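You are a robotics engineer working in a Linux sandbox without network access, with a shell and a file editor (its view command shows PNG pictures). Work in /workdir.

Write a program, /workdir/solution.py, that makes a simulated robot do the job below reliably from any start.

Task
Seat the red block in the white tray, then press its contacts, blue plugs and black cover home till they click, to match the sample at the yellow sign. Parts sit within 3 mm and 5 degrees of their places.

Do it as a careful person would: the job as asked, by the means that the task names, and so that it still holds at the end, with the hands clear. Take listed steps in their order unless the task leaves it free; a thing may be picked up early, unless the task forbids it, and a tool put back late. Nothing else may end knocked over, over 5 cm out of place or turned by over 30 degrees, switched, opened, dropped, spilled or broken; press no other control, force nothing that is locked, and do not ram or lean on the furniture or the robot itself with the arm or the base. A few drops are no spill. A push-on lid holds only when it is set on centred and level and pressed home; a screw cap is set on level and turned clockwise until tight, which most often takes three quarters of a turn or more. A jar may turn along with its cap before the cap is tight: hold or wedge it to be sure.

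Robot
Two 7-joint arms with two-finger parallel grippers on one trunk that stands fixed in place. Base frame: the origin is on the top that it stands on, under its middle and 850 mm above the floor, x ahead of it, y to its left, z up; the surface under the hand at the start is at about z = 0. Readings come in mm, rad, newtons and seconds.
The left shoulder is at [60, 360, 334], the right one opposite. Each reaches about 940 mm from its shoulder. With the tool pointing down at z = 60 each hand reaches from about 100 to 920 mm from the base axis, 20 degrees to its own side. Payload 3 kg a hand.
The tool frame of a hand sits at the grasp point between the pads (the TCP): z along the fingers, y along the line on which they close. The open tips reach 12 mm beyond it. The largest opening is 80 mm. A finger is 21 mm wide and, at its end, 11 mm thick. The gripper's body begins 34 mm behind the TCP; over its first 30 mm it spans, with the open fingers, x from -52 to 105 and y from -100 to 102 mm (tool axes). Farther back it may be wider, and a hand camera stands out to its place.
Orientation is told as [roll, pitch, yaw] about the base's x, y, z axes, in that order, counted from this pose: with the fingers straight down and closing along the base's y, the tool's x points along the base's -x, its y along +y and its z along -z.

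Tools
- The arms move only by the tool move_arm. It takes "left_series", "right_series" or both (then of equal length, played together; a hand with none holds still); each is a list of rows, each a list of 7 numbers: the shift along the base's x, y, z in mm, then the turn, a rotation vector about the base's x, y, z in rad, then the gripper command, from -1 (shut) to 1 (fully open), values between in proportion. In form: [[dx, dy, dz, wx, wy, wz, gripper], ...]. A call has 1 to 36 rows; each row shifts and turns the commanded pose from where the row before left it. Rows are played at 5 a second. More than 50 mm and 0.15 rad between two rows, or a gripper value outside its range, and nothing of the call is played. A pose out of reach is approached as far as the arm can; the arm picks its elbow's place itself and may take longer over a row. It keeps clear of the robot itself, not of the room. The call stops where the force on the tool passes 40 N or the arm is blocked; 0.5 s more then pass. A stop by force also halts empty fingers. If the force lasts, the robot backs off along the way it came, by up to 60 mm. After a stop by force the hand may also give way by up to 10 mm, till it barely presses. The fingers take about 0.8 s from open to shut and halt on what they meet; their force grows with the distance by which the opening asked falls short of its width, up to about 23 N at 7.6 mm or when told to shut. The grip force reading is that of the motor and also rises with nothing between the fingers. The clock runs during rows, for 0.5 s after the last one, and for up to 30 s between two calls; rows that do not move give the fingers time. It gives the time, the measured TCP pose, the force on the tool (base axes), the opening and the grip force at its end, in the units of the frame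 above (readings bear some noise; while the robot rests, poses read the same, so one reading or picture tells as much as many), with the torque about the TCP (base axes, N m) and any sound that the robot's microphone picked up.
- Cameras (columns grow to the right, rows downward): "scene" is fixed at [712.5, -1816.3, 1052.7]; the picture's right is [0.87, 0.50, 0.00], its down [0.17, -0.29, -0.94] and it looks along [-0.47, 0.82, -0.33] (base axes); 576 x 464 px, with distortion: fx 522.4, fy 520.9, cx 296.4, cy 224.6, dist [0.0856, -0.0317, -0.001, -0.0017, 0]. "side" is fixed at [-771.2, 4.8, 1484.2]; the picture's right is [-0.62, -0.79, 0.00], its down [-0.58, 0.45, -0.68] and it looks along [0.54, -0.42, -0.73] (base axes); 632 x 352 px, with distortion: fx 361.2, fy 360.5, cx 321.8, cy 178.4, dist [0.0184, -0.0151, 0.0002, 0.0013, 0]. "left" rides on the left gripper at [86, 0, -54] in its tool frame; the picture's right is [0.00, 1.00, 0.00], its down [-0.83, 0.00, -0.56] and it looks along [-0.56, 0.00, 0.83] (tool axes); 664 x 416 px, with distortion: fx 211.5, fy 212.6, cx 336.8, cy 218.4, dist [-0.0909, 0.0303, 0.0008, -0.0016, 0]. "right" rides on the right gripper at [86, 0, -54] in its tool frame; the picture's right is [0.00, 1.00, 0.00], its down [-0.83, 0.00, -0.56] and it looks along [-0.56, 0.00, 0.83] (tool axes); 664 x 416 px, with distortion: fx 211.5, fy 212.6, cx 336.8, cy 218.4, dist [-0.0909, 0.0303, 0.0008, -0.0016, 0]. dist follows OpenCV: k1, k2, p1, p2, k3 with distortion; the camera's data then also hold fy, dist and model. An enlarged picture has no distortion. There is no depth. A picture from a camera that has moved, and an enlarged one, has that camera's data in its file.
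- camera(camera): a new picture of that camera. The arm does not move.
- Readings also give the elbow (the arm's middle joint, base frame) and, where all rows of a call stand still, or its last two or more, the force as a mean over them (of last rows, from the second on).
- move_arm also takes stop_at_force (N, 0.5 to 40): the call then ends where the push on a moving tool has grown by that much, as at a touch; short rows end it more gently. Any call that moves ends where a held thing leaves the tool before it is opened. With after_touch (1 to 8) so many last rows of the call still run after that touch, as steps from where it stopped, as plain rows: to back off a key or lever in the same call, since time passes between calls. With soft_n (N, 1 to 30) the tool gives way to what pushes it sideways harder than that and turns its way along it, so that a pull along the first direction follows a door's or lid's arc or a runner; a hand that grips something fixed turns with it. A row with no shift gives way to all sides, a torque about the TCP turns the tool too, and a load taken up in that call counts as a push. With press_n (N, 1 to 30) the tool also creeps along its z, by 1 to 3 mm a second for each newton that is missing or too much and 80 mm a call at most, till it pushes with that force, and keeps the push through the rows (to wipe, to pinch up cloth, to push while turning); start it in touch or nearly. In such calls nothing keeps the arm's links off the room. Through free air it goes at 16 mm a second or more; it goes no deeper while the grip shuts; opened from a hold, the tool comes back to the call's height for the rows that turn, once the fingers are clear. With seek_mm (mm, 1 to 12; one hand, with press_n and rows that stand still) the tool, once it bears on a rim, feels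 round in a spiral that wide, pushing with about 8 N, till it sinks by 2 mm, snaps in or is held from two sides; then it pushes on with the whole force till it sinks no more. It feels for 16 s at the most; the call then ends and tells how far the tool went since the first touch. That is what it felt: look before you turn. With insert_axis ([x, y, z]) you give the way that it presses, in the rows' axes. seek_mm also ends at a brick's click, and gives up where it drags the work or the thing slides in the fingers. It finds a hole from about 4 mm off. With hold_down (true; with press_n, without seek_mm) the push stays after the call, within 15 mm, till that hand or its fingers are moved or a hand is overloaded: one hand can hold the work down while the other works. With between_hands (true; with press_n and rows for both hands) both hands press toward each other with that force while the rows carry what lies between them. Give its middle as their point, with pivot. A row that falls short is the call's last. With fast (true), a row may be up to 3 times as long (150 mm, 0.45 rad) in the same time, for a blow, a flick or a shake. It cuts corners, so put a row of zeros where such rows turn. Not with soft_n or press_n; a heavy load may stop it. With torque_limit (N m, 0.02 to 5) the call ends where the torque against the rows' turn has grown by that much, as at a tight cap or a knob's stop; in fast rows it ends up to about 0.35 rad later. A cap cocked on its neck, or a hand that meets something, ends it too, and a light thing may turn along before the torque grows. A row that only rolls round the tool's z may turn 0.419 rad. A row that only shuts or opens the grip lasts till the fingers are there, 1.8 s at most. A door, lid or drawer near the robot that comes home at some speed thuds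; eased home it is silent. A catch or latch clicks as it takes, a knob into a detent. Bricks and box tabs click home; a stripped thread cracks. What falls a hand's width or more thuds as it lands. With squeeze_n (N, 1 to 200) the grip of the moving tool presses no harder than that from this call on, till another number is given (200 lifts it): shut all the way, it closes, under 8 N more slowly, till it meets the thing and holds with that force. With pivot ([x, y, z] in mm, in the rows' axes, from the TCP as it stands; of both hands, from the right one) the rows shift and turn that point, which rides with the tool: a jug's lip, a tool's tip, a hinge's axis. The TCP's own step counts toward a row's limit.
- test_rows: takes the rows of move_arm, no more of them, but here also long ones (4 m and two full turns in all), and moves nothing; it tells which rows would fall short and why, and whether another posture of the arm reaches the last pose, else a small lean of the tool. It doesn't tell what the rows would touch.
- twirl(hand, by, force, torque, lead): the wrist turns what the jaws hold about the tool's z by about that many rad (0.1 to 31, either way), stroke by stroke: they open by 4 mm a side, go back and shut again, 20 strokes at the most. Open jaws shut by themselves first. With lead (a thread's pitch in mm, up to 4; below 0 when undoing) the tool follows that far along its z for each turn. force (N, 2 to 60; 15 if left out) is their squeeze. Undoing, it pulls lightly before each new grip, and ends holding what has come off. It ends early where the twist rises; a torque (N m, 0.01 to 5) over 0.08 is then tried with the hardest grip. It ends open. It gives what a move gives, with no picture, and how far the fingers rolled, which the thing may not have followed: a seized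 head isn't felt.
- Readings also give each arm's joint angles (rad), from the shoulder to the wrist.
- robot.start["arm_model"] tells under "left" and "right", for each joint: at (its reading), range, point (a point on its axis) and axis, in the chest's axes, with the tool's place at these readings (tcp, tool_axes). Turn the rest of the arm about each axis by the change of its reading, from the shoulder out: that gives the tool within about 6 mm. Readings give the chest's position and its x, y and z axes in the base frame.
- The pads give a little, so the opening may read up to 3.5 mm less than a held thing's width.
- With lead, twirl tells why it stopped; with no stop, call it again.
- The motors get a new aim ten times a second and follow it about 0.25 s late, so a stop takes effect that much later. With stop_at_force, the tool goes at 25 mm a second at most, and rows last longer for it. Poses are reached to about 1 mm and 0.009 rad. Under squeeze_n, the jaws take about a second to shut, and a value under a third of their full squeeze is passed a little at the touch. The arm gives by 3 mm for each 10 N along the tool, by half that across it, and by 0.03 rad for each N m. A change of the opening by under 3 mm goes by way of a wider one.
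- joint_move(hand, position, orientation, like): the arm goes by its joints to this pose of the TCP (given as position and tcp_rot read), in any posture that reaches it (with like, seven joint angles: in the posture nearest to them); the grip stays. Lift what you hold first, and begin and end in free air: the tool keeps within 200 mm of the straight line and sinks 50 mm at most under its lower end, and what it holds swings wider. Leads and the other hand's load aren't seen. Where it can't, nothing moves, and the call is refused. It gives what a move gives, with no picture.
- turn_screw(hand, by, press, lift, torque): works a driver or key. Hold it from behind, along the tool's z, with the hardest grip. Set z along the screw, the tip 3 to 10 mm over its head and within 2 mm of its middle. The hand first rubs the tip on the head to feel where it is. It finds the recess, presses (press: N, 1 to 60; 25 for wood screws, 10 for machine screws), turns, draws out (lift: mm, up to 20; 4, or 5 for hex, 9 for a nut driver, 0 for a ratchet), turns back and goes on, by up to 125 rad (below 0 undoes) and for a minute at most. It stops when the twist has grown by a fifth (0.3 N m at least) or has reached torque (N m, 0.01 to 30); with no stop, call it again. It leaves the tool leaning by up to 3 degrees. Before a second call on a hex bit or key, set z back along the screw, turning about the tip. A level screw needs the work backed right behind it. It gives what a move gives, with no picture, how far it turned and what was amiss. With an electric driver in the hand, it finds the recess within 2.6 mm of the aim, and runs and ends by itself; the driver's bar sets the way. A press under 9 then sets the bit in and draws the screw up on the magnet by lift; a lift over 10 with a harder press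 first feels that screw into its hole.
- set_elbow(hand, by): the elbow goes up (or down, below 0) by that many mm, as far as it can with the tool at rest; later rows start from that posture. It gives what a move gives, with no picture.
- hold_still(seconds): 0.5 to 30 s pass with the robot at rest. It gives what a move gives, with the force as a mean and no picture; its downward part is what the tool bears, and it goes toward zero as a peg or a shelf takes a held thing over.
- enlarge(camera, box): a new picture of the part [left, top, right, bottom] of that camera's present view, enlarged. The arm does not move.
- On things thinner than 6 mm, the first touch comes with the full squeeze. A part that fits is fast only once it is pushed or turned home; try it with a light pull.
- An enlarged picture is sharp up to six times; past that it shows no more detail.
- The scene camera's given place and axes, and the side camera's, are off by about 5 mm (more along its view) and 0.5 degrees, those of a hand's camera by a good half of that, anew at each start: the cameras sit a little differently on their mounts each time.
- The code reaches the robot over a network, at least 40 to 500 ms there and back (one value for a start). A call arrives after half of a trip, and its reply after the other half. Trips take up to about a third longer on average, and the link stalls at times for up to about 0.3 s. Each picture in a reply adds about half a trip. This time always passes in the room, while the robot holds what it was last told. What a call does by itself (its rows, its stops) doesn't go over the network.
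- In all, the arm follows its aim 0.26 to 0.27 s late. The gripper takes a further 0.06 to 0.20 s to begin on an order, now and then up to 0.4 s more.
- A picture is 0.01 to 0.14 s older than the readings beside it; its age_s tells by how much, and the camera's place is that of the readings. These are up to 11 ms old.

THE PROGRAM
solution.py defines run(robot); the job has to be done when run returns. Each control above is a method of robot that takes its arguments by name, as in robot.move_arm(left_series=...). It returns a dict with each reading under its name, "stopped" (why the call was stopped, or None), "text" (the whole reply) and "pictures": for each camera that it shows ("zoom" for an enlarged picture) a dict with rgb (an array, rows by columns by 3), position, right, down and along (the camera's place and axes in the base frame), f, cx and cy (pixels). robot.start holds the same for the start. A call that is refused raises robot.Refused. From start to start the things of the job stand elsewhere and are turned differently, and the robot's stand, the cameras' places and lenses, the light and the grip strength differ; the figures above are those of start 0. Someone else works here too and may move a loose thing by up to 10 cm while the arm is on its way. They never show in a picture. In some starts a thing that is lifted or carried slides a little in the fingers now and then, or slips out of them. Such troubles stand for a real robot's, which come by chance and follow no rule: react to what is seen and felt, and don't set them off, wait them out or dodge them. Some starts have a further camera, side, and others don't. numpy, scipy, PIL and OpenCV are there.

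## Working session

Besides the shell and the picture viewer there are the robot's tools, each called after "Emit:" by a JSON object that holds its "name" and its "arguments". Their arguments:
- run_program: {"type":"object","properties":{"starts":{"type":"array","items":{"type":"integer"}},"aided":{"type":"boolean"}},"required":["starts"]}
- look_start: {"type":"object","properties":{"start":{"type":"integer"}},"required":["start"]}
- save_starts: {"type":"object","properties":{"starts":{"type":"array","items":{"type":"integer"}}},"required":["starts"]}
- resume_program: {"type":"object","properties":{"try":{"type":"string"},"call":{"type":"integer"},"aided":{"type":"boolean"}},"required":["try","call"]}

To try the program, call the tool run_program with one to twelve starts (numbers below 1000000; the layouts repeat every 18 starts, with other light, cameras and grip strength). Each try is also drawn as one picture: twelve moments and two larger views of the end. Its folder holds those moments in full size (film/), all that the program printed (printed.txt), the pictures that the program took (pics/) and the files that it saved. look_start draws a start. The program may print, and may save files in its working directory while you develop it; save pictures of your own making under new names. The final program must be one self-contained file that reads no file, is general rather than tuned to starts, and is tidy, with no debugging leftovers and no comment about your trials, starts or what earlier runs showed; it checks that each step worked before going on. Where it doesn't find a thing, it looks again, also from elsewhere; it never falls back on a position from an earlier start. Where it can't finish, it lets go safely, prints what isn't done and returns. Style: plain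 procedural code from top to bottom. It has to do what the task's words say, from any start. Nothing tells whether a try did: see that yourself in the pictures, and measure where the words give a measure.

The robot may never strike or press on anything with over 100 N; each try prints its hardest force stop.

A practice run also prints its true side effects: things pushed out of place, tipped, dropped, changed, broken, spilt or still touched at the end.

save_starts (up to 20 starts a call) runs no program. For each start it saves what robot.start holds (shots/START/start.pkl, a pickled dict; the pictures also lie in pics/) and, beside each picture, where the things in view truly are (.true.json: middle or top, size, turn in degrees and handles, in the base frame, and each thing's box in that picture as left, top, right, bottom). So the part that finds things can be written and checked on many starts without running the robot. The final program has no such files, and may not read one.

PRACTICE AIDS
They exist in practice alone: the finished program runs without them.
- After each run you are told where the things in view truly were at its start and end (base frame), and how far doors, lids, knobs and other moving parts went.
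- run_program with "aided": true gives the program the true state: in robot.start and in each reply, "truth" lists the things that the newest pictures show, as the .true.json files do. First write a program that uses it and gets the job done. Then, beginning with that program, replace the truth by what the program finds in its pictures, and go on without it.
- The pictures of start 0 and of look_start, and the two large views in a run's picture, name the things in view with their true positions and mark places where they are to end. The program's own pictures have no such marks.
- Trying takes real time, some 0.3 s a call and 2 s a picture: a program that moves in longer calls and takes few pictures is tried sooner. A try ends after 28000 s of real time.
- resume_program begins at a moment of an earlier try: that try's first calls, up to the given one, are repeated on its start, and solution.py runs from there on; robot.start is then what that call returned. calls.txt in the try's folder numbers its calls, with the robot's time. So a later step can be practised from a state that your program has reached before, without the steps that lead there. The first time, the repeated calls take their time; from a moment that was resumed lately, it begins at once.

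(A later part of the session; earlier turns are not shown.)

```bash
cd /workdir; ls; cat mk.sh; wc -l src/*; cat src/a_head.py src/b_vision.py
```

```text
an1.py
an2.py
an3.py
an4.py
an5.py
base.py
body.py
cal.pkl
data.py
dbg.py
dev.py
final.py
mk.sh
pics
runs
shots
solution.py
src
start0
summ.py
t1.py
t2.py
t3.py
util.py
x1.py
x2.py
#!/bin/bash
cd /workdir; cat src/*.py > final.py; cat final.py dbg.py > solution.py; python3 -m pyflakes final.py 2>/dev/null; python3 -c "exec(open('final.py').read())"; wc -l final.py
  186 src/a_head.py
  243 src/b_vision.py
   87 src/c_pins.py
  185 src/d_motion.py
  203 src/e_look.py
  332 src/f_skills.py
 1236 total
"""Assemble the connector: block into the tray, then contacts, plugs and cover, as in the sample.

Units are mm and degrees. A pose is a pair (position, rotation matrix). A box is a pair
(pose, half sizes). Things are found by matching their edges in the hand cameras' pictures.
"""
import heapq
import itertools
from types import SimpleNamespace

import cv2
import numpy as np
from scipy import fft, ndimage
from scipy.optimize import least_squares
from scipy.spatial.transform import Rotation

EX, EY, EZ = np.eye(3)
ORIGIN = (np.zeros(3), np.eye(3))
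TABLE = ((np.array([0.0, 0.0, -25.0]), np.eye(3)), np.array([2000.0, 2000.0, 25.0]))
BOX_SIGNS = np.array([[x, y, z] for x in (-1, 1) for y in (-1, 1) for z in (-1, 1)])
BOX_EDGES = [(a, a | bit) for a in range(8) for bit in (1, 2, 4) if not a & bit]
TOOL_DOWN = np.diag([-1.0, 1.0, -1.0])
SHOULDER = {"left": np.array([60.0, 360.0, 334.0]), "right": np.array([60.0, -360.0, 334.0])}
EASY_YAW = {"left": -45.0, "right": 45.0}
OTHER = {"left": "right", "right": "left"}
REST = {"left": (350.0, 580.0, 400.0), "right": (350.0, -580.0, 400.0)}
MEETING = (460.0, 0.0, 230.0)
LOOK_HEIGHT = 155.0

# The parts, each in its own frame: origin under its middle, yellow key dot towards -x, -y.
SIZE = {"tray": (140, 84, 24), "sample": (140, 84, 24), "block": (104, 50, 24),
        "cover": (111, 50, 20), "rack": (256, 30, 20)}
HOLES = np.array([[x, y, 24.0] for y in (-12.5, 12.5) for x in (-37.5, -12.5, 12.5, 37.5)])
TRAY_MARKS = np.array([[-58, -32, 24.0], [-61, 33, 24.15], [61, 33, 24.15], [61, -33, 24.15]])
KEY_DOT = {"tray": TRAY_MARKS[0], "sample": TRAY_MARKS[0], "block": np.array([-45.6, -17.0, 24.0])}
RACK_HOLES = np.array([[x, 0, 4.0] for x in range(-112, 113, 32)])
POCKET_FLOOR = 15.0
COVER_SEAT = 28.0
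SHANK, SHANK_RADIUS, COLLAR_TOP, COLLAR_RADIUS = 16.0, 3.4, 18.5, 6.0
PIN_LENGTH = {"silver": 42.0, "gold": 42.0, "blue": 38.0}
PIN_RADIUS = {"silver": 4.0, "gold": 3.0, "blue": 4.0}


# ---------------------------------------------------------------- geometry

def unit(v):
    return v / np.maximum(np.linalg.norm(v, axis=-1, keepdims=True), 1e-9)


def turn(yaw, pitch=0.0):
    return Rotation.from_euler("ZY", [yaw, pitch], degrees=True).as_matrix()


def heading(v):
    return np.degrees(np.arctan2(v[1], v[0]))


def wrap(angle):
    return (angle + 180.0) % 360.0 - 180.0


def angle_between(a, b):
    return np.degrees(np.arccos(np.clip(unit(a) @ unit(b), -1, 1)))


def swing(a, b):
    """The smallest rotation that takes the direction a to b."""
    return Rotation.from_rotvec(unit(np.cross(a, b)) * angle_between(a, b), degrees=True).as_matrix()


def flat_pose(x, y, z, yaw):
    return np.array([x, y, z], float), turn(yaw)


def place(pose, points):
    return np.asarray(points, float) @ pose[1].T + pose[0]


def local(pose, points):
    return (np.asarray(points, float) - pose[0]) @ pose[1]


def compose(a, b):
    return place(a, b[0]), a[1] @ b[1]


def inverse(pose):
    return -pose[0] @ pose[1], pose[1].T


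def shifted(pose, by):
    return pose[0] + by, pose[1]


def tilt(pose):
    return angle_between(pose[1][:, 2], EZ)


def box(pose, low, high):
    low, high = np.array(low, float), np.array(high, float)
    return (place(pose, (low + high) / 2), pose[1]), (high - low) / 2


def corners(body, margin=0.0):
    return place(body[0], BOX_SIGNS * (body[1] + margin))


def distance_to(bodies, points):
    """The distance of each point from the nearest box, below zero inside one."""
    nearest = np.full(np.shape(points)[:-1], np.inf)
    for pose, half in bodies:
        out = np.abs(local(pose, points)) - half
        gap = np.linalg.norm(np.maximum(out, 0), axis=-1) + np.minimum(out.max(-1), 0)
        nearest = np.minimum(nearest, gap)
    return nearest


def blocked(bodies, eye, points):
    """Tells for each point whether a box lies between it and the eye."""
    hit = np.zeros(points.shape[:-1], bool)
    for pose, half in bodies:
        start, way = local(pose, eye), (points - eye) @ pose[1] + 1e-9
        a, b = (-half - start) / way, (half - start) / way
        enter, leave = np.minimum(a, b).max(-1), np.maximum(a, b).min(-1)
        hit |= (enter < leave) & (enter < 1) & (leave > 0)
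    return hit


def finger_boxes(tool, opening):
    bodies = []
    for side in (-1, 1):
        for inner, outer, front, back in ((0, 11.5, 12, -9), (6, 18, -9, -16), (6, 26, -16, -36)):
            y = sorted([side * (opening / 2 + inner), side * (opening / 2 + outer)])
            bodies.append(box(tool, (-10.5, y[0], back), (10.5, y[1], front)))
    return bodies


def palm_boxes(tool):
    camera = compose(tool, (np.array([92.0, 0, -63.0]), turn(0, -34.0)))
    return [box(tool, (-21, -104, -104), (21, 104, -35)), box(tool, (-53, -17, -82), (-21, 17, -41)),
            box(tool, (21, -8, -100), (85, 8, -68)), box(camera, (-14, -14, -14), (14, 14, 14)),
            box(tool, (-46, -46, -200), (46, 46, -102)), box(tool, (-75, -75, -145), (0, 75, -106))]


def trunk_boxes():
    return [box(ORIGIN, (-60, -60, 0), (60, 60, 330))] + [
        box((SHOULDER[hand] * [1, 1, 0], np.eye(3)), (-150, -75, 0), (72, 75, 140)) for hand in SHOULDER]


def thing_boxes(name, pose):
    if name in PIN_LENGTH:
        return [box(pose, (-r, -r, low), (r, r, high)) for r, low, high in (
            (3.0, 0, SHANK), (5.2, SHANK, COLLAR_TOP), (0.87 * PIN_RADIUS[name], COLLAR_TOP, PIN_LENGTH[name]))]
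    x, y, z = SIZE[name]
    bodies = [box(pose, (-x / 2, -y / 2, 0), (x / 2, y / 2, z))]
    if name == "sample":
        bodies += [box(pose, (-56, -25, 0), (56, 25, 48)), box(pose, (-42, -17, 0), (42, 17, 65)),
                   box(pose, (-67, 42, 0), (67, 46, 123))]
    return bodies


def boxes_of(things):
    return [body for name, pose in things for body in thing_boxes(name, pose)]


def edge_points(bodies, spacing):
    points = []
    for body in bodies:
        ends = corners(body)
        for a, b in BOX_EDGES:
            points.append(np.linspace(ends[a], ends[b], 2 + int(np.linalg.norm(ends[b] - ends[a]) / spacing)))
    return np.concatenate(points)


def shape_of(bodies, spacing):
    return bodies, edge_points(bodies, spacing)


def gap(shape, pose, obstacles):
    """The least distance between the obstacles and a shape that is given in the frame of this pose."""
    bodies, points = shape[0], place(pose, shape[1])
    low, high = points.min(0) - 40, points.max(0) + 40
    near = [b for b in obstacles if (np.abs(b[0][0] - (low + high) / 2) < (high - low) / 2 + np.abs(b[0][1]) @ b[1]).all()]
    if not near:
        return 40.0
    tips = local(pose, np.concatenate([corners(b) for b in near]))
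    return min(40.0, distance_to(near, points).min(), distance_to(bodies, tips).min())
# ---------------------------------------------------------------- pictures

def project(pic, points):
    q = local(pic["pose"], points)
    return q[..., :2] / np.maximum(q[..., 2:], 1.0) * pic["f"] + pic["centre"]


def sample(image, uv):
    flat = uv.reshape(-1, 2).astype(np.float32)
    padded = np.zeros((len(flat) // 1024 + 1, 1024, 2), np.float32)
    padded.reshape(-1, 2)[:len(flat)] = flat
    values = cv2.remap(image, padded, None, cv2.INTER_LINEAR, borderMode=cv2.BORDER_REPLICATE)
    return values.reshape(-1, image.shape[2])[:len(flat)].reshape(uv.shape[:-1] + image.shape[2:])


def in_view(pic, points, screens=()):
    uv = project(pic, points)
    inside = ((uv > 2) & (uv < np.array(pic["rgb"].shape[1::-1]) - 3)).all(-1)
    return inside & ~blocked(pic["screens"] + pic["load"] + list(screens), pic["pose"][0], points)


def colours(pics, points, screens=()):
    """The colours at these points, from all pictures that show them."""
    found = [sample(p["rgb"], project(p, points))[in_view(p, points, screens)] for p in pics]
    return np.concatenate(found)


def hue(rgb, name):
    r, g, b = np.moveaxis(rgb, -1, 0)
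    lead = {"red": r - 2 * g + b - np.abs(g - b), "gold": np.minimum(r, 1.5 * g) - b, "blue": b - (r + g) / 2}[name]
    return lead / (rgb.max(-1) + 20.0)


def hue_at(pics, points, name, screens=()):
    rgb = colours(pics, points, screens)
    return float(np.median(hue(rgb, name))) if len(rgb) else 0.0


def edge_field(rgb, blur):
    """The strength and doubled direction of the edge at each pixel, whichever side is brighter."""
    smooth = cv2.GaussianBlur(np.log(rgb + 25.0), (0, 0), blur)
    gx, gy = (cv2.Sobel(smooth, cv2.CV_32F, a, 1 - a, scale=blur / 8) for a in (1, 0))
    xx, yy, xy = (gx * gx).mean(-1), (gy * gy).mean(-1), (gx * gy).mean(-1)
    floor = max(0.018 ** 2, 8 * float(np.median(xx + yy)))
    return np.dstack([xx - yy, 2 * xy]) / (xx + yy + floor)[..., None]


def support(pic, edges, screens=()):
    """How much of these edges the picture shows, and how much of them it could show."""
    points, tangents, weights = edges
    normal = unit((np.cross(tangents, points - pic["pose"][0]) @ pic["pose"][1])[..., :2])
    field = sample(pic["edges"], project(pic, points))
    match = field[..., 0] * (normal[..., 0] ** 2 - normal[..., 1] ** 2) + field[..., 1] * 2 * normal.prod(-1)
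    weights = weights * in_view(pic, points, screens)
    return (match * weights).sum(-1), weights.sum(-1)


def quality(pics, model, pose, screens=()):
    shown, total = np.sum([support(p, model(pose, p["pose"][0]), screens) for p in pics], axis=0)
    return shown / (total + 5.0)


def fit(pics, model, pose, spread, reaches, screens=()):
    """Moves a pose till the model's edges lie on those in the pictures.

    spread: how far it may be off along and about its own axes; reaches: the search width per round.
    """
    first = pose
    prior = np.diag(1 / np.r_[spread[:3], np.radians(spread[3:])] ** 2)
    for reach in reaches:
        rows, offsets, trust = [], [], []
        for pic in pics:
            eye = pic["pose"][0]
            points, tangents, weights = model(pose, eye)
            keep = (weights > 0) & in_view(pic, points, screens)
            if not keep.any():
                continue
            points, tangents, weights = points[keep], tangents[keep], weights[keep]
            pixel = np.linalg.norm(pose[0] - eye) / pic["f"]
            width = max(reach, 1.5 * pixel)
            steps = np.arange(-np.ceil(2 * width / pixel) - 2, np.ceil(2 * width / pixel) + 3) * pixel / 2
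            normal = unit(np.cross(tangents, points - eye))
            line = points[:, None] + steps[:, None] * normal[:, None]
            profile = sum(sample(pic["rgb"], project(pic, line + k * pixel * tangents[:, None])) for k in (-1, 0, 1))
            slope = ndimage.gaussian_filter1d(np.log(profile / 3 + 25.0), 1.6, axis=1, order=1, mode="nearest")
            slope = np.linalg.norm(slope, axis=-1)
            peak = (slope[:, 1:-1] >= slope[:, :-2]) & (slope[:, 1:-1] > slope[:, 2:])
            best = 1 + (np.sqrt(slope[:, 1:-1]) * peak * np.exp(-(steps[1:-1] / width) ** 2)).argmax(1)
            before, at, after = (slope[np.arange(len(best)), best + k] for k in (-1, 0, 1))
            offsets.append(steps[best] + np.clip((after - before) / (2 * at - before - after + 1e-9), -1, 1) * pixel / 4)
            trust.append(weights * peak.any(1) * at ** 2 / (at ** 2 + 0.015 ** 2) / (0.3 ** 2 + pixel ** 2))
            rows.append(np.hstack([normal @ pose[1], np.cross(points - pose[0], normal) @ pose[1]]))
        if not rows:
            break
        rows, offsets, trust = np.vstack(rows), np.concatenate(offsets), np.concatenate(trust)
        gone = np.r_[local(first, pose[0]), Rotation.from_matrix(first[1].T @ pose[1]).as_rotvec()]
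        step = np.zeros(6)
        for scale in (1.0, 0.5, 0.3, 0.3):
            weight = trust / (1 + ((offsets - rows @ step) / (scale * reach)) ** 2)
            step = np.linalg.solve((rows.T * weight) @ rows + prior, (rows.T * weight) @ offsets - prior @ gone)
        pose = compose(pose, (step[:3], Rotation.from_rotvec(step[3:]).as_matrix()))
    return pose


# ---------------------------------------------------------------- edge models

def polyline(vertices, z, weight=1.0):
    rows = []
    for a, b in zip(np.array(vertices[:-1], float), np.array(vertices[1:], float)):
        length = np.linalg.norm(b - a)
        for t in np.linspace(3, length - 3, int(length / 2.5)):
            rows.append([*(a + t * unit(b - a)), z, *unit(b - a), 0, weight])
    return rows


def rectangle(x, y, z, weight=1.0, key=0.0):
    return polyline([(-x + key, -y), (x, -y), (x, y), (-x, y), (-x, -y + key)] + [(-x + key, -y)] * (key > 0), z, weight)


def rings(centres, radius, z, weight=1.0):
    angles = np.linspace(0, 2 * np.pi, 16, endpoint=False)
    return [[c[0] + radius * np.cos(a), c[1] + radius * np.sin(a), z, -np.sin(a), np.cos(a), 0, weight]
            for c in centres for a in angles]


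EDGES = {
    "tray": rectangle(70, 42, 23.5, 0.5) + rectangle(52.5, 25.5, 23, 1.0, 9.0) + rings([KEY_DOT["tray"]], 4.5, 24, 2.0),
    "sample": rectangle(55.3, 24.8, 48) + rings(HOLES, 4.6, 48, 0.5) + rings([KEY_DOT["tray"]], 4.5, 24, 2.0)
    + polyline([(-70, 42), (-70, -42), (70, -42), (70, 42)], 23.5, 0.5),
    "block": rectangle(51.7, 24.7, 23.6, 0.5, 9.0) + rings(HOLES, 5.0, 24) + rings(HOLES, 3.7, 22.7, 0.5)
    + rings([KEY_DOT["block"]], 1.8, 24),
    "cover": rectangle(55.3, 24.8, 19.8) + rings(HOLES, 5.0, 20),
    "rack": rectangle(127.7, 14.7, 19.7, 0.5) + rings(RACK_HOLES, 4.2, 20),
}


def model_of(name):
    """A function that gives the edges of a thing at a pose, as seen from an eye."""
    if name in PIN_LENGTH:
        return lambda pose, eye: pin_outline(name, pose[0], pose[1][:, 2], eye)
    table = np.array(EDGES[name])
    return lambda pose, eye: (place(pose, table[:, :3]), table[:, 3:6] @ pose[1].T, table[:, 6])


def pin_outline(kind, foot, axis, eye):
    """The edges of pins as seen from the eye; foot and axis may hold many pins at once."""
    radius, length = PIN_RADIUS[kind], PIN_LENGTH[kind]
    foot, axis = foot[..., None, :], axis[..., None, :]
    sight = unit(eye - foot - 22 * axis)
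    cos = (sight * axis).sum(-1)
    sin = np.sqrt(np.maximum(1 - cos ** 2, 1e-4))
    side = unit(np.cross(axis, sight) + 1e-6)
    near, up = np.cross(side, axis), np.cross(sight, side)
    pieces = []
    for r, heights, beyond in ((radius, np.linspace(COLLAR_TOP + 2, length - radius, 5), -cos),
                               (SHANK_RADIUS, np.array([2.0, 9.0, 13.0]), cos)):
        h, s = np.tile(heights, 2), np.repeat([-1.0, 1.0], len(heights))
        clear = np.abs(h - (SHANK + COLLAR_TOP) / 2) * sin > 5 * beyond + 1.5 * sin
        pieces.append((foot + h[:, None] * axis + r * s[:, None] * side, axis, 1.5 * sin * clear))
    a = np.radians(np.arange(-75, 76, 25))[:, None]
    pieces.append((foot + (length - radius) * axis + radius * (np.cos(a) * up + np.sin(a) * side),
                   np.cos(a) * side - np.sin(a) * up, 0.8 * (cos > -0.6)))
    a = np.radians(np.arange(15, 360, 30))[:, None]
    front, wide = np.cos(a[:, 0]) > 0, np.abs(np.sin(a[:, 0])) > 0.8
    for h, r, shown in ((COLLAR_TOP, COLLAR_RADIUS, front | wide & (cos > 0) | ~wide & (sin < 0.15)),
                        (SHANK, COLLAR_RADIUS, front & (sin > 0.4) | wide & (cos < 0)),
                        (0.5, SHANK_RADIUS - 0.2, 0.4 * (front & (sin > 0.35)))):
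        tangent = np.cos(a) * side - np.sin(a) * near
        seen_length = np.linalg.norm(np.cross(tangent, sight), axis=-1)
        pieces.append((foot + h * axis + r * (np.cos(a) * near + np.sin(a) * side), tangent, shown * seen_length))
    return (np.concatenate([p for p, _, _ in pieces], -2),
            np.concatenate([np.broadcast_to(t, p.shape) for p, t, _ in pieces], -2),
            np.concatenate([np.broadcast_to(w, p.shape[:-1]) for p, _, w in pieces], -1))


# ---------------------------------------------------------------- finding things

def ground_grid(centre, half, step, z):
    x, y = np.meshgrid(*(centre[k] + np.arange(-half, half + step / 2, step) for k in (0, 1)))
    return np.dstack([x, y, np.full_like(x, z)])


def peaks(score, count, apart):
    top = (score == ndimage.maximum_filter(score, apart)) & (score > 0)
    order = np.argsort(-score[top])[:count]
    return [tuple(index) for index in np.argwhere(top)[order]]


def part_guesses(pics, name, centre, half, z):
    """The likeliest flat poses of a part, from its top edges in a plan view of all pictures."""
    table = np.array(EDGES[name])
    table = table[table[:, 2] > table[:, 2].max() - 1.2]
    grid = ground_grid(centre, half, 1.0, z + table[:, 2].max())
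    field, views = 0, 0
    for pic in pics:
        seen = ndimage.zoom(in_view(pic, grid[::4, ::4]), 4, order=0)[:len(grid), :len(grid)]
        edges = edge_field(sample(pic["rgb"], project(pic, grid)), 1.0)
        field, views = field + (edges[..., 0] + 1j * edges[..., 1]) * seen, views + seen
    field = ndimage.gaussian_filter(field / np.maximum(views, 1), 1.2)[::2, ::2]
    size = fft.next_fast_len(len(field) + SIZE[name][0] // 4 + 8)
    spectrum = fft.fft2(field.astype(np.complex64), (size, size))
    best, best_yaw = np.zeros(field.shape), np.zeros(field.shape)
    for yaw in np.arange(0, 180, 360 / SIZE[name][0]):
        cell = np.round(table[:, :3] @ turn(yaw).T / 2).astype(int)
        tangent = table[:, 3:6] @ turn(yaw).T
        stamp = np.zeros((size, size), np.complex64)
        np.add.at(stamp, (cell[:, 1], cell[:, 0]), -table[:, 6] * (tangent[:, 0] + 1j * tangent[:, 1]) ** 2)
        score = fft.ifft2(spectrum * np.conj(fft.fft2(stamp))).real[:len(field), :len(field)]
        best_yaw[score > best] = yaw
        best = np.maximum(best, score)
    return [flat_pose(*grid[2 * i, 2 * j, :2], z, best_yaw[i, j]) for i, j in peaks(best, 10, 9)]


def keyed(pics, name, pose):
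    """Of a pose and its half turn, the one that has the yellow dot in its place, and how yellow that is."""
    ring = ground_grid(KEY_DOT[name], 1.0, 1.0, KEY_DOT[name][2]).reshape(-1, 3)
    options = [(pose[0], pose[1] @ turn(a)) for a in (0, 180)]
    yellow = [hue_at(pics, place(p, ring), "gold") for p in options]
    return options[int(np.argmax(yellow))], max(yellow)


def looks_like(pics, name, pose, screens):
    """Whether the colours at this pose are those of the part."""
    top = place(pose, [[x, 0, 48 if name == "sample" else SIZE[name][2]] for x in (-45, -25, 0, 25, 45)])
    if (hue_at(pics, top, "red", screens) > 0.2) != (name == "block"):
        return False
    return name not in ("tray", "sample") or keyed(pics, name, pose)[1] > 0.15


def find_part(pics, name, centre, half, taken=(), z=0.0, screens=()):
    """The pose of a part within this square and outside the taken boxes, or None."""
    model, best, best_pose = model_of(name), 0.4, None
    for pose in part_guesses(pics, name, centre, half, z):
        if distance_to(taken, pose[0] + 5 * EZ) < 0:
            continue
        pose = fit(pics, model, pose, (5, 5, 0.5, 0.01, 0.01, 5), (3, 2, 1), screens)
        if name in KEY_DOT:
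            pose = keyed(pics, name, pose)[0]
        pose = fit(pics, model, pose, (5, 5, 0.5, 0.01, 0.01, 5), (1.5, 1, 0.7), screens)
        score = quality(pics, model, pose, screens)
        if score > best and looks_like(pics, name, pose, screens):
            best, best_pose = score, pose
    return best_pose
```

```bash
cd /workdir; cat src/c_pins.py src/d_motion.py
```

```text
def pin_kind(pics, pose, screens=()):
    points = place(pose, [[0, 0, h] for h in np.arange(20, 35, 2.0)])
    gold, blue = hue_at(pics, points, "gold", screens), hue_at(pics, points, "blue", screens)
    return "gold" if gold > 0.25 else "blue" if blue > 0.3 else "silver"


def middle(name, pose):
    return place(pose, [0, 0, (PIN_LENGTH[name] if name in PIN_LENGTH else SIZE[name][2]) / 2])


def without(pic, parts):
    """A copy of the picture in which the edges that belong to these parts are wiped out."""
    wipe = np.zeros(pic["rgb"].shape[:2], np.uint8)
    for name, pose in parts.items():
        width = int(2 + 3 * pic["f"] / np.linalg.norm(pose[0] - pic["pose"][0]))
        for body in thing_boxes(name, pose):
            if local(pic["pose"], corners(body))[:, 2].min() < 20:
                continue
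            uv = project(pic, corners(body)).round().astype(int)
            for a, b in BOX_EDGES:
                cv2.line(wipe, uv[a].tolist(), uv[b].tolist(), 1, width)
            if name != "rack":
                cv2.fillConvexPoly(wipe, cv2.convexHull(uv), 1)
        for uv in project(pic, model_of(name)(pose, None)[0]).clip(-999, 9999).round().astype(int):
            cv2.circle(wipe, uv.tolist(), width // 2 + 1, 1, -1)
    return dict(pic, edges=pic["edges"] * (1 - wipe)[..., None])


def pin_guesses(pics, centre, half, taken, heights, count):
    """Places on the table above which all pictures show edges at these heights."""
    grid = ground_grid(centre, half, 2.0, 0.0)
    total, views = np.zeros(grid.shape[:2]), np.zeros(grid.shape[:2])
    for pic in pics:
        blur = 2.5 * pic["f"] / np.linalg.norm(pic["pose"][0] - [centre[0], centre[1], 0])
        strength = cv2.GaussianBlur(np.linalg.norm(pic["edges"], axis=-1), (0, 0), blur)[..., None]
        seen = in_view(pic, grid[::3, ::3] + max(heights) * EZ, taken).repeat(3, 0).repeat(3, 1)[:len(grid), :len(grid)]
        total += seen * np.mean([np.log(sample(strength, project(pic, grid + h * EZ))[..., 0] + 0.05) for h in heights], 0)
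        views += seen
    score = np.exp((total - 1.0) / (views + 0.5)) * (views > 1) * (distance_to(taken, grid + 5 * EZ) > 1.5)
    return [grid[i, j] for i, j in peaks(score, count, 5)]


def best_pin(pics, feet, axes):
    shown, total = np.sum([support(p, pin_outline("silver", feet, axes, p["pose"][0])) for p in pics], axis=0)
    best = np.argmax(shown / (total + 5.0))
    return feet[best], swing(EZ, axes[best])


def standing_pin(pics, spot):
    feet = ground_grid(spot, 4.5, 1.5, spot[2]).reshape(-1, 3)
    return best_pin(pics, feet, np.tile(EZ, (len(feet), 1)))


def lying_pin(pics, spot):
    axes = np.array([turn(a, 3.0) @ EX for a in range(0, 360, 10)])[:, None]
    along, across = (g.reshape(-1, 1) for g in np.meshgrid(np.arange(6, 37, 3.0), np.arange(-3, 3.1, 1.5)))
    feet = spot + 6.5 * EZ - along * axes * [1, 1, 0] + across * np.cross(EZ, axes)
    return best_pin(pics, feet.reshape(-1, 3), np.broadcast_to(axes, feet.shape).reshape(-1, 3))


def settle_pin(pics, pose, screens):
    """The kind, pose and quality of the pin that fits best near this pose."""
    spread = (3, 3, 3, 5, 5, 0.01) if tilt(pose) > 45 else (3, 3, 1, 4, 4, 0.01)
    for reaches in ((2.5, 1.5), (1, 0.7)):
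        kind = pin_kind(pics, pose, screens)
        pose = fit(pics, model_of(kind), pose, spread, reaches, screens)
    return kind, pose, quality(pics, model_of(kind), pose, screens)


def find_pins(pics, centre, half, parts, count):
    """The pins within this square, as (kind, pose, quality), the surest first."""
    taken = boxes_of(parts.items()) + trunk_boxes()
    pics = [without(pic, parts) for pic in pics]
    spots = pin_guesses(pics, centre, half, taken, (8.0, 17.0, 26.0, 36.0), count)
    if "rack" in parts:
        spots += [s for s in place(parts["rack"], RACK_HOLES) if np.abs(s - centre)[:2].max() < half]
    poses = [standing_pin(pics, spot) for spot in spots]
    poses += [lying_pin(pics, spot) for spot in pin_guesses(pics, centre, half, taken, (5.0,), count // 2)]
    pins, found = [], []
    for kind, pose, _ in sorted((settle_pin(pics, pose, taken) for pose in poses), key=lambda pin: -pin[2]):
        score = quality(pics, model_of(kind), pose, taken + found)
        if score > 0.1 and distance_to(found, middle(kind, pose)) > 3:
            pins.append((kind, pose, score))
            found += [(body[0], body[1] + 1.5) for body in thing_boxes(kind, pose)]
    return pins


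# ---------------------------------------------------------------- moving

class Trouble(Exception):
    """A step did not work out."""


def note(cell, reply):
    cell.now.update({key: value for key, value in reply.items() if key != "pictures"})
    cell.clicks += reply["text"].count("snap")
    return reply


def tool_pose(cell, hand):
    rotation = Rotation.from_euler("xyz", cell.now[hand + "_tcp_rot"]).as_matrix() @ TOOL_DOWN
    return np.array(cell.now[hand + "_position"], float), rotation


def tool_at(position, yaw, pitch=0.0):
    return np.array(position, float), turn(yaw, pitch) @ TOOL_DOWN


def at_height(pose, z):
    return shifted(pose, max(z - pose[0][2], 0.0) * EZ)


def to_polar(hand, pose):
    """A tool pose as seen from the shoulder: radius, bearing, height, lean (two numbers), twist of the wrist."""
    way = pose[0] - SHOULDER[hand]
    rotation = turn(-heading(way)) @ pose[1] @ TOOL_DOWN
    lean = swing(EZ, rotation[:, 2])
    twist = wrap(heading((lean.T @ rotation)[:, 0]) - EASY_YAW[hand])
    return np.array([np.hypot(*way[:2]), heading(way), way[2], *Rotation.from_matrix(lean).as_rotvec(degrees=True)[:2], twist])


def from_polar(hand, polar):
    radius, bearing, height, lean_x, lean_y, twist = polar
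    lean = Rotation.from_rotvec([lean_x, lean_y, 0], degrees=True).as_matrix()
    return (SHOULDER[hand] + turn(bearing) @ [radius, 0, height],
            turn(bearing) @ lean @ turn(twist + EASY_YAW[hand]) @ TOOL_DOWN)


def strain(hand, pose):
    """How near a pose is to the limits of the elbow and the wrist; above 1 it is beyond them."""
    _, bearing, _, lean_x, _, twist = polar = to_polar(hand, pose)
    inward = from_polar(hand, np.r_[polar[:5], -EASY_YAW[hand]])[1][:, 0]
    wrist = pose[0] - 210 * pose[1][:, 2] + 88 * inward
    stretch = np.linalg.norm(wrist - SHOULDER[hand])
    return max(abs(stretch - 462) / 232, (abs(twist) + 0.5 * abs(lean_x)) / 155)


def glide(hand, start, goal, step=44.0):
    """The poses after the start on the way to the goal, on an arc about the shoulder."""
    a, b = to_polar(hand, start), to_polar(hand, goal)
    by = b - a
    length = np.linalg.norm([by[0], np.radians(by[1]) * max(a[0], b[0]), by[2]])
    swept = np.hypot(by[1] + by[5], np.hypot(by[3], by[4]) + 0.5 * abs(by[1]) * (np.abs([a[3:5], b[3:5]]).max() > 5))
    count = int(np.ceil(max(length / step, swept / 7.5, 1e-3)))
    return [from_polar(hand, a + t * by) for t in np.linspace(0, 1, count + 1)[1:]]


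def rows_for(cell, hand, poses):
    grip = cell.opening[hand] / 40.0 - 1.0
    return [[*map(float, b[0] - a[0]), *map(float, Rotation.from_matrix(b[1] @ a[1].T).as_rotvec()), float(grip)]
            for a, b in zip([tool_pose(cell, hand)] + poses, poses)]


def play(cell, hand, poses, **options):
    rows = rows_for(cell, hand, poses)
    for first in range(0, len(rows), 36):
        reply = note(cell, cell.robot.move_arm(**{hand + "_series": rows[first:first + 36]}, **options))
        if hand in cell.load and cell.now[hand + "_width"] < cell.load[hand].width - 2.5:
            cell.lost = tool_pose(cell, hand)[0]
            raise Trouble(f"the {cell.load.pop(hand).name} part slipped out of the fingers")
        if reply["stopped"]:
            break
    return reply


def move(cell, hand, goal, step=44.0, **options):
    return play(cell, hand, glide(hand, tool_pose(cell, hand), goal, step), **options)


def nudge(cell, hand, by, step=44.0, **options):
    return move(cell, hand, shifted(tool_pose(cell, hand), by), step, **options)


def set_fingers(cell, hand, opening):
    cell.opening[hand] = opening
    play(cell, hand, [tool_pose(cell, hand)])
    return cell.now[hand + "_width"]


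def home_in(cell, hand, goal, tolerance, way=-EZ):
    """Comes to the goal along this way, in ever shorter steps that take out the arm's play."""
    for left in (6.0, 3.0, 1.5, 0.7, 0.0):
        reply = move(cell, hand, shifted(goal, -left * way), 10.0, stop_at_force=5.0)
        if reply["stopped"]:
            raise Trouble("the hand touched something on its way")
        tool = tool_pose(cell, hand)
        if np.linalg.norm(np.cross(tool[0] - goal[0], way)) < tolerance and np.abs(tool[1] - goal[1]).max() < 0.008:
            return


def obstacles(cell, but=None):
    things = list(cell.parts.items()) + [pin[:2] for pin in cell.pins if pin[2] > 0.15] + seated_pins(cell)
    return boxes_of([thing for thing in things if thing[1] is not but])


def seated_pins(cell):
    return [(kind, hole_pose(cell, hole, -SHANK)) for hole, kind in cell.seated.items()]


def hole_pose(cell, hole, height):
    return compose(cell.parts["block"], (HOLES[hole] + height * EZ, np.eye(3)))


def load_boxes(cell, hand, tool):
    return thing_boxes(cell.load[hand].name, compose(tool, cell.load[hand].pose)) if hand in cell.load else []


def hand_shape(cell, hand):
    bodies = finger_boxes(ORIGIN, max(cell.opening[hand], cell.now[hand + "_width"])) + palm_boxes(ORIGIN)
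    return shape_of(bodies + load_boxes(cell, hand, ORIGIN), 12.0)


def route(cell, hand, goal):
    """The lowest way up, across and down to the goal that keeps the hand and its load clear of all things."""
    start, shape = tool_pose(cell, hand), hand_shape(cell, hand)
    things = obstacles(cell) + [TABLE]
    for z in np.arange(min(start[0][2], goal[0][2]), 450, 12.0):
        up, over = at_height(start, z), at_height(goal, z)
        if all(gap(shape, pose, things) > 14 for pose in [up] + glide(hand, up, over, 16.0)[::-1]):
            break
    poses = glide(hand, start, up) + [up] if up[0][2] > start[0][2] else []
    poses += glide(hand, up, over)
    return poses + [over] + glide(hand, over, goal) if over[0][2] > goal[0][2] else poses


def way_to(cell, hand, goal, then=()):
    """The route to the goal, or None unless it and the poses that are to follow are in reach."""
    if max(strain(hand, pose) for pose in (goal, *then)) > 1:
        return None
    poses = route(cell, hand, goal)
    trial = poses + [pose for a, b in zip((goal, *then), then) for pose in glide(hand, a, b)]
    rows = rows_for(cell, hand, trial[::-1][::len(trial) // 36 + 1][::-1])
    return None if "fall short" in cell.robot.test_rows(**{hand + "_series": rows})["text"] else poses


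def travel(cell, hand, goal, then=()):
    """Goes to the goal if it can, and tells whether it did."""
    poses = way_to(cell, hand, goal, then)
    if poses and play(cell, hand, poses)["stopped"]:
        raise Trouble("the arm was stopped on its way")
    return bool(poses) and np.linalg.norm(tool_pose(cell, hand)[0] - goal[0]) < 15


def rest(cell, hand):
    goal = tool_at(REST[hand], heading(REST[hand] - SHOULDER[hand]) + EASY_YAW[hand])
    if np.linalg.norm(tool_pose(cell, hand)[0] - goal[0]) > 40:
        play(cell, hand, route(cell, hand, goal))


def ranked(cell, options, touching):
    """Of the options (cost, hand, tool pose, opening), those with room for the hand, the best first."""
    queue, fingers, palm = [], {}, shape_of(palm_boxes(ORIGIN), 8.0)
    for index, (cost, hand, pose, opening) in enumerate(options):
        effort = max(strain(hand, pose), strain(hand, at_height(pose, LOOK_HEIGHT)))
        turning = abs(to_polar(hand, pose)[5] - to_polar(hand, tool_pose(cell, hand))[5])
        if effort < 1:
            heapq.heappush(queue, (cost + 3 * effort ** 4 + turning / 120 + 3 * (hand != cell.hand), index, False))
    refused = []
    while queue:
        cost, index, measured = heapq.heappop(queue)
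        _, hand, pose, opening = options[index]
        if not measured:
            if opening not in fingers:
                fingers[opening] = shape_of(finger_boxes(ORIGIN, opening), 4.0)
            tips, body = gap(fingers[opening], pose, obstacles(cell, touching)), gap(palm, pose, obstacles(cell) + [TABLE])
            if tips > 0.8 and body > 2.5:
                heapq.heappush(queue, (cost + 0.6 * max(0, 8 - tips) + 0.25 * max(0, 18 - body), index, True))
        elif not any(other == hand and np.abs(pose[1] - rotation).max() < 0.19 for other, rotation in refused):
            yield hand, pose, opening
            refused.append((hand, pose[1]))
```

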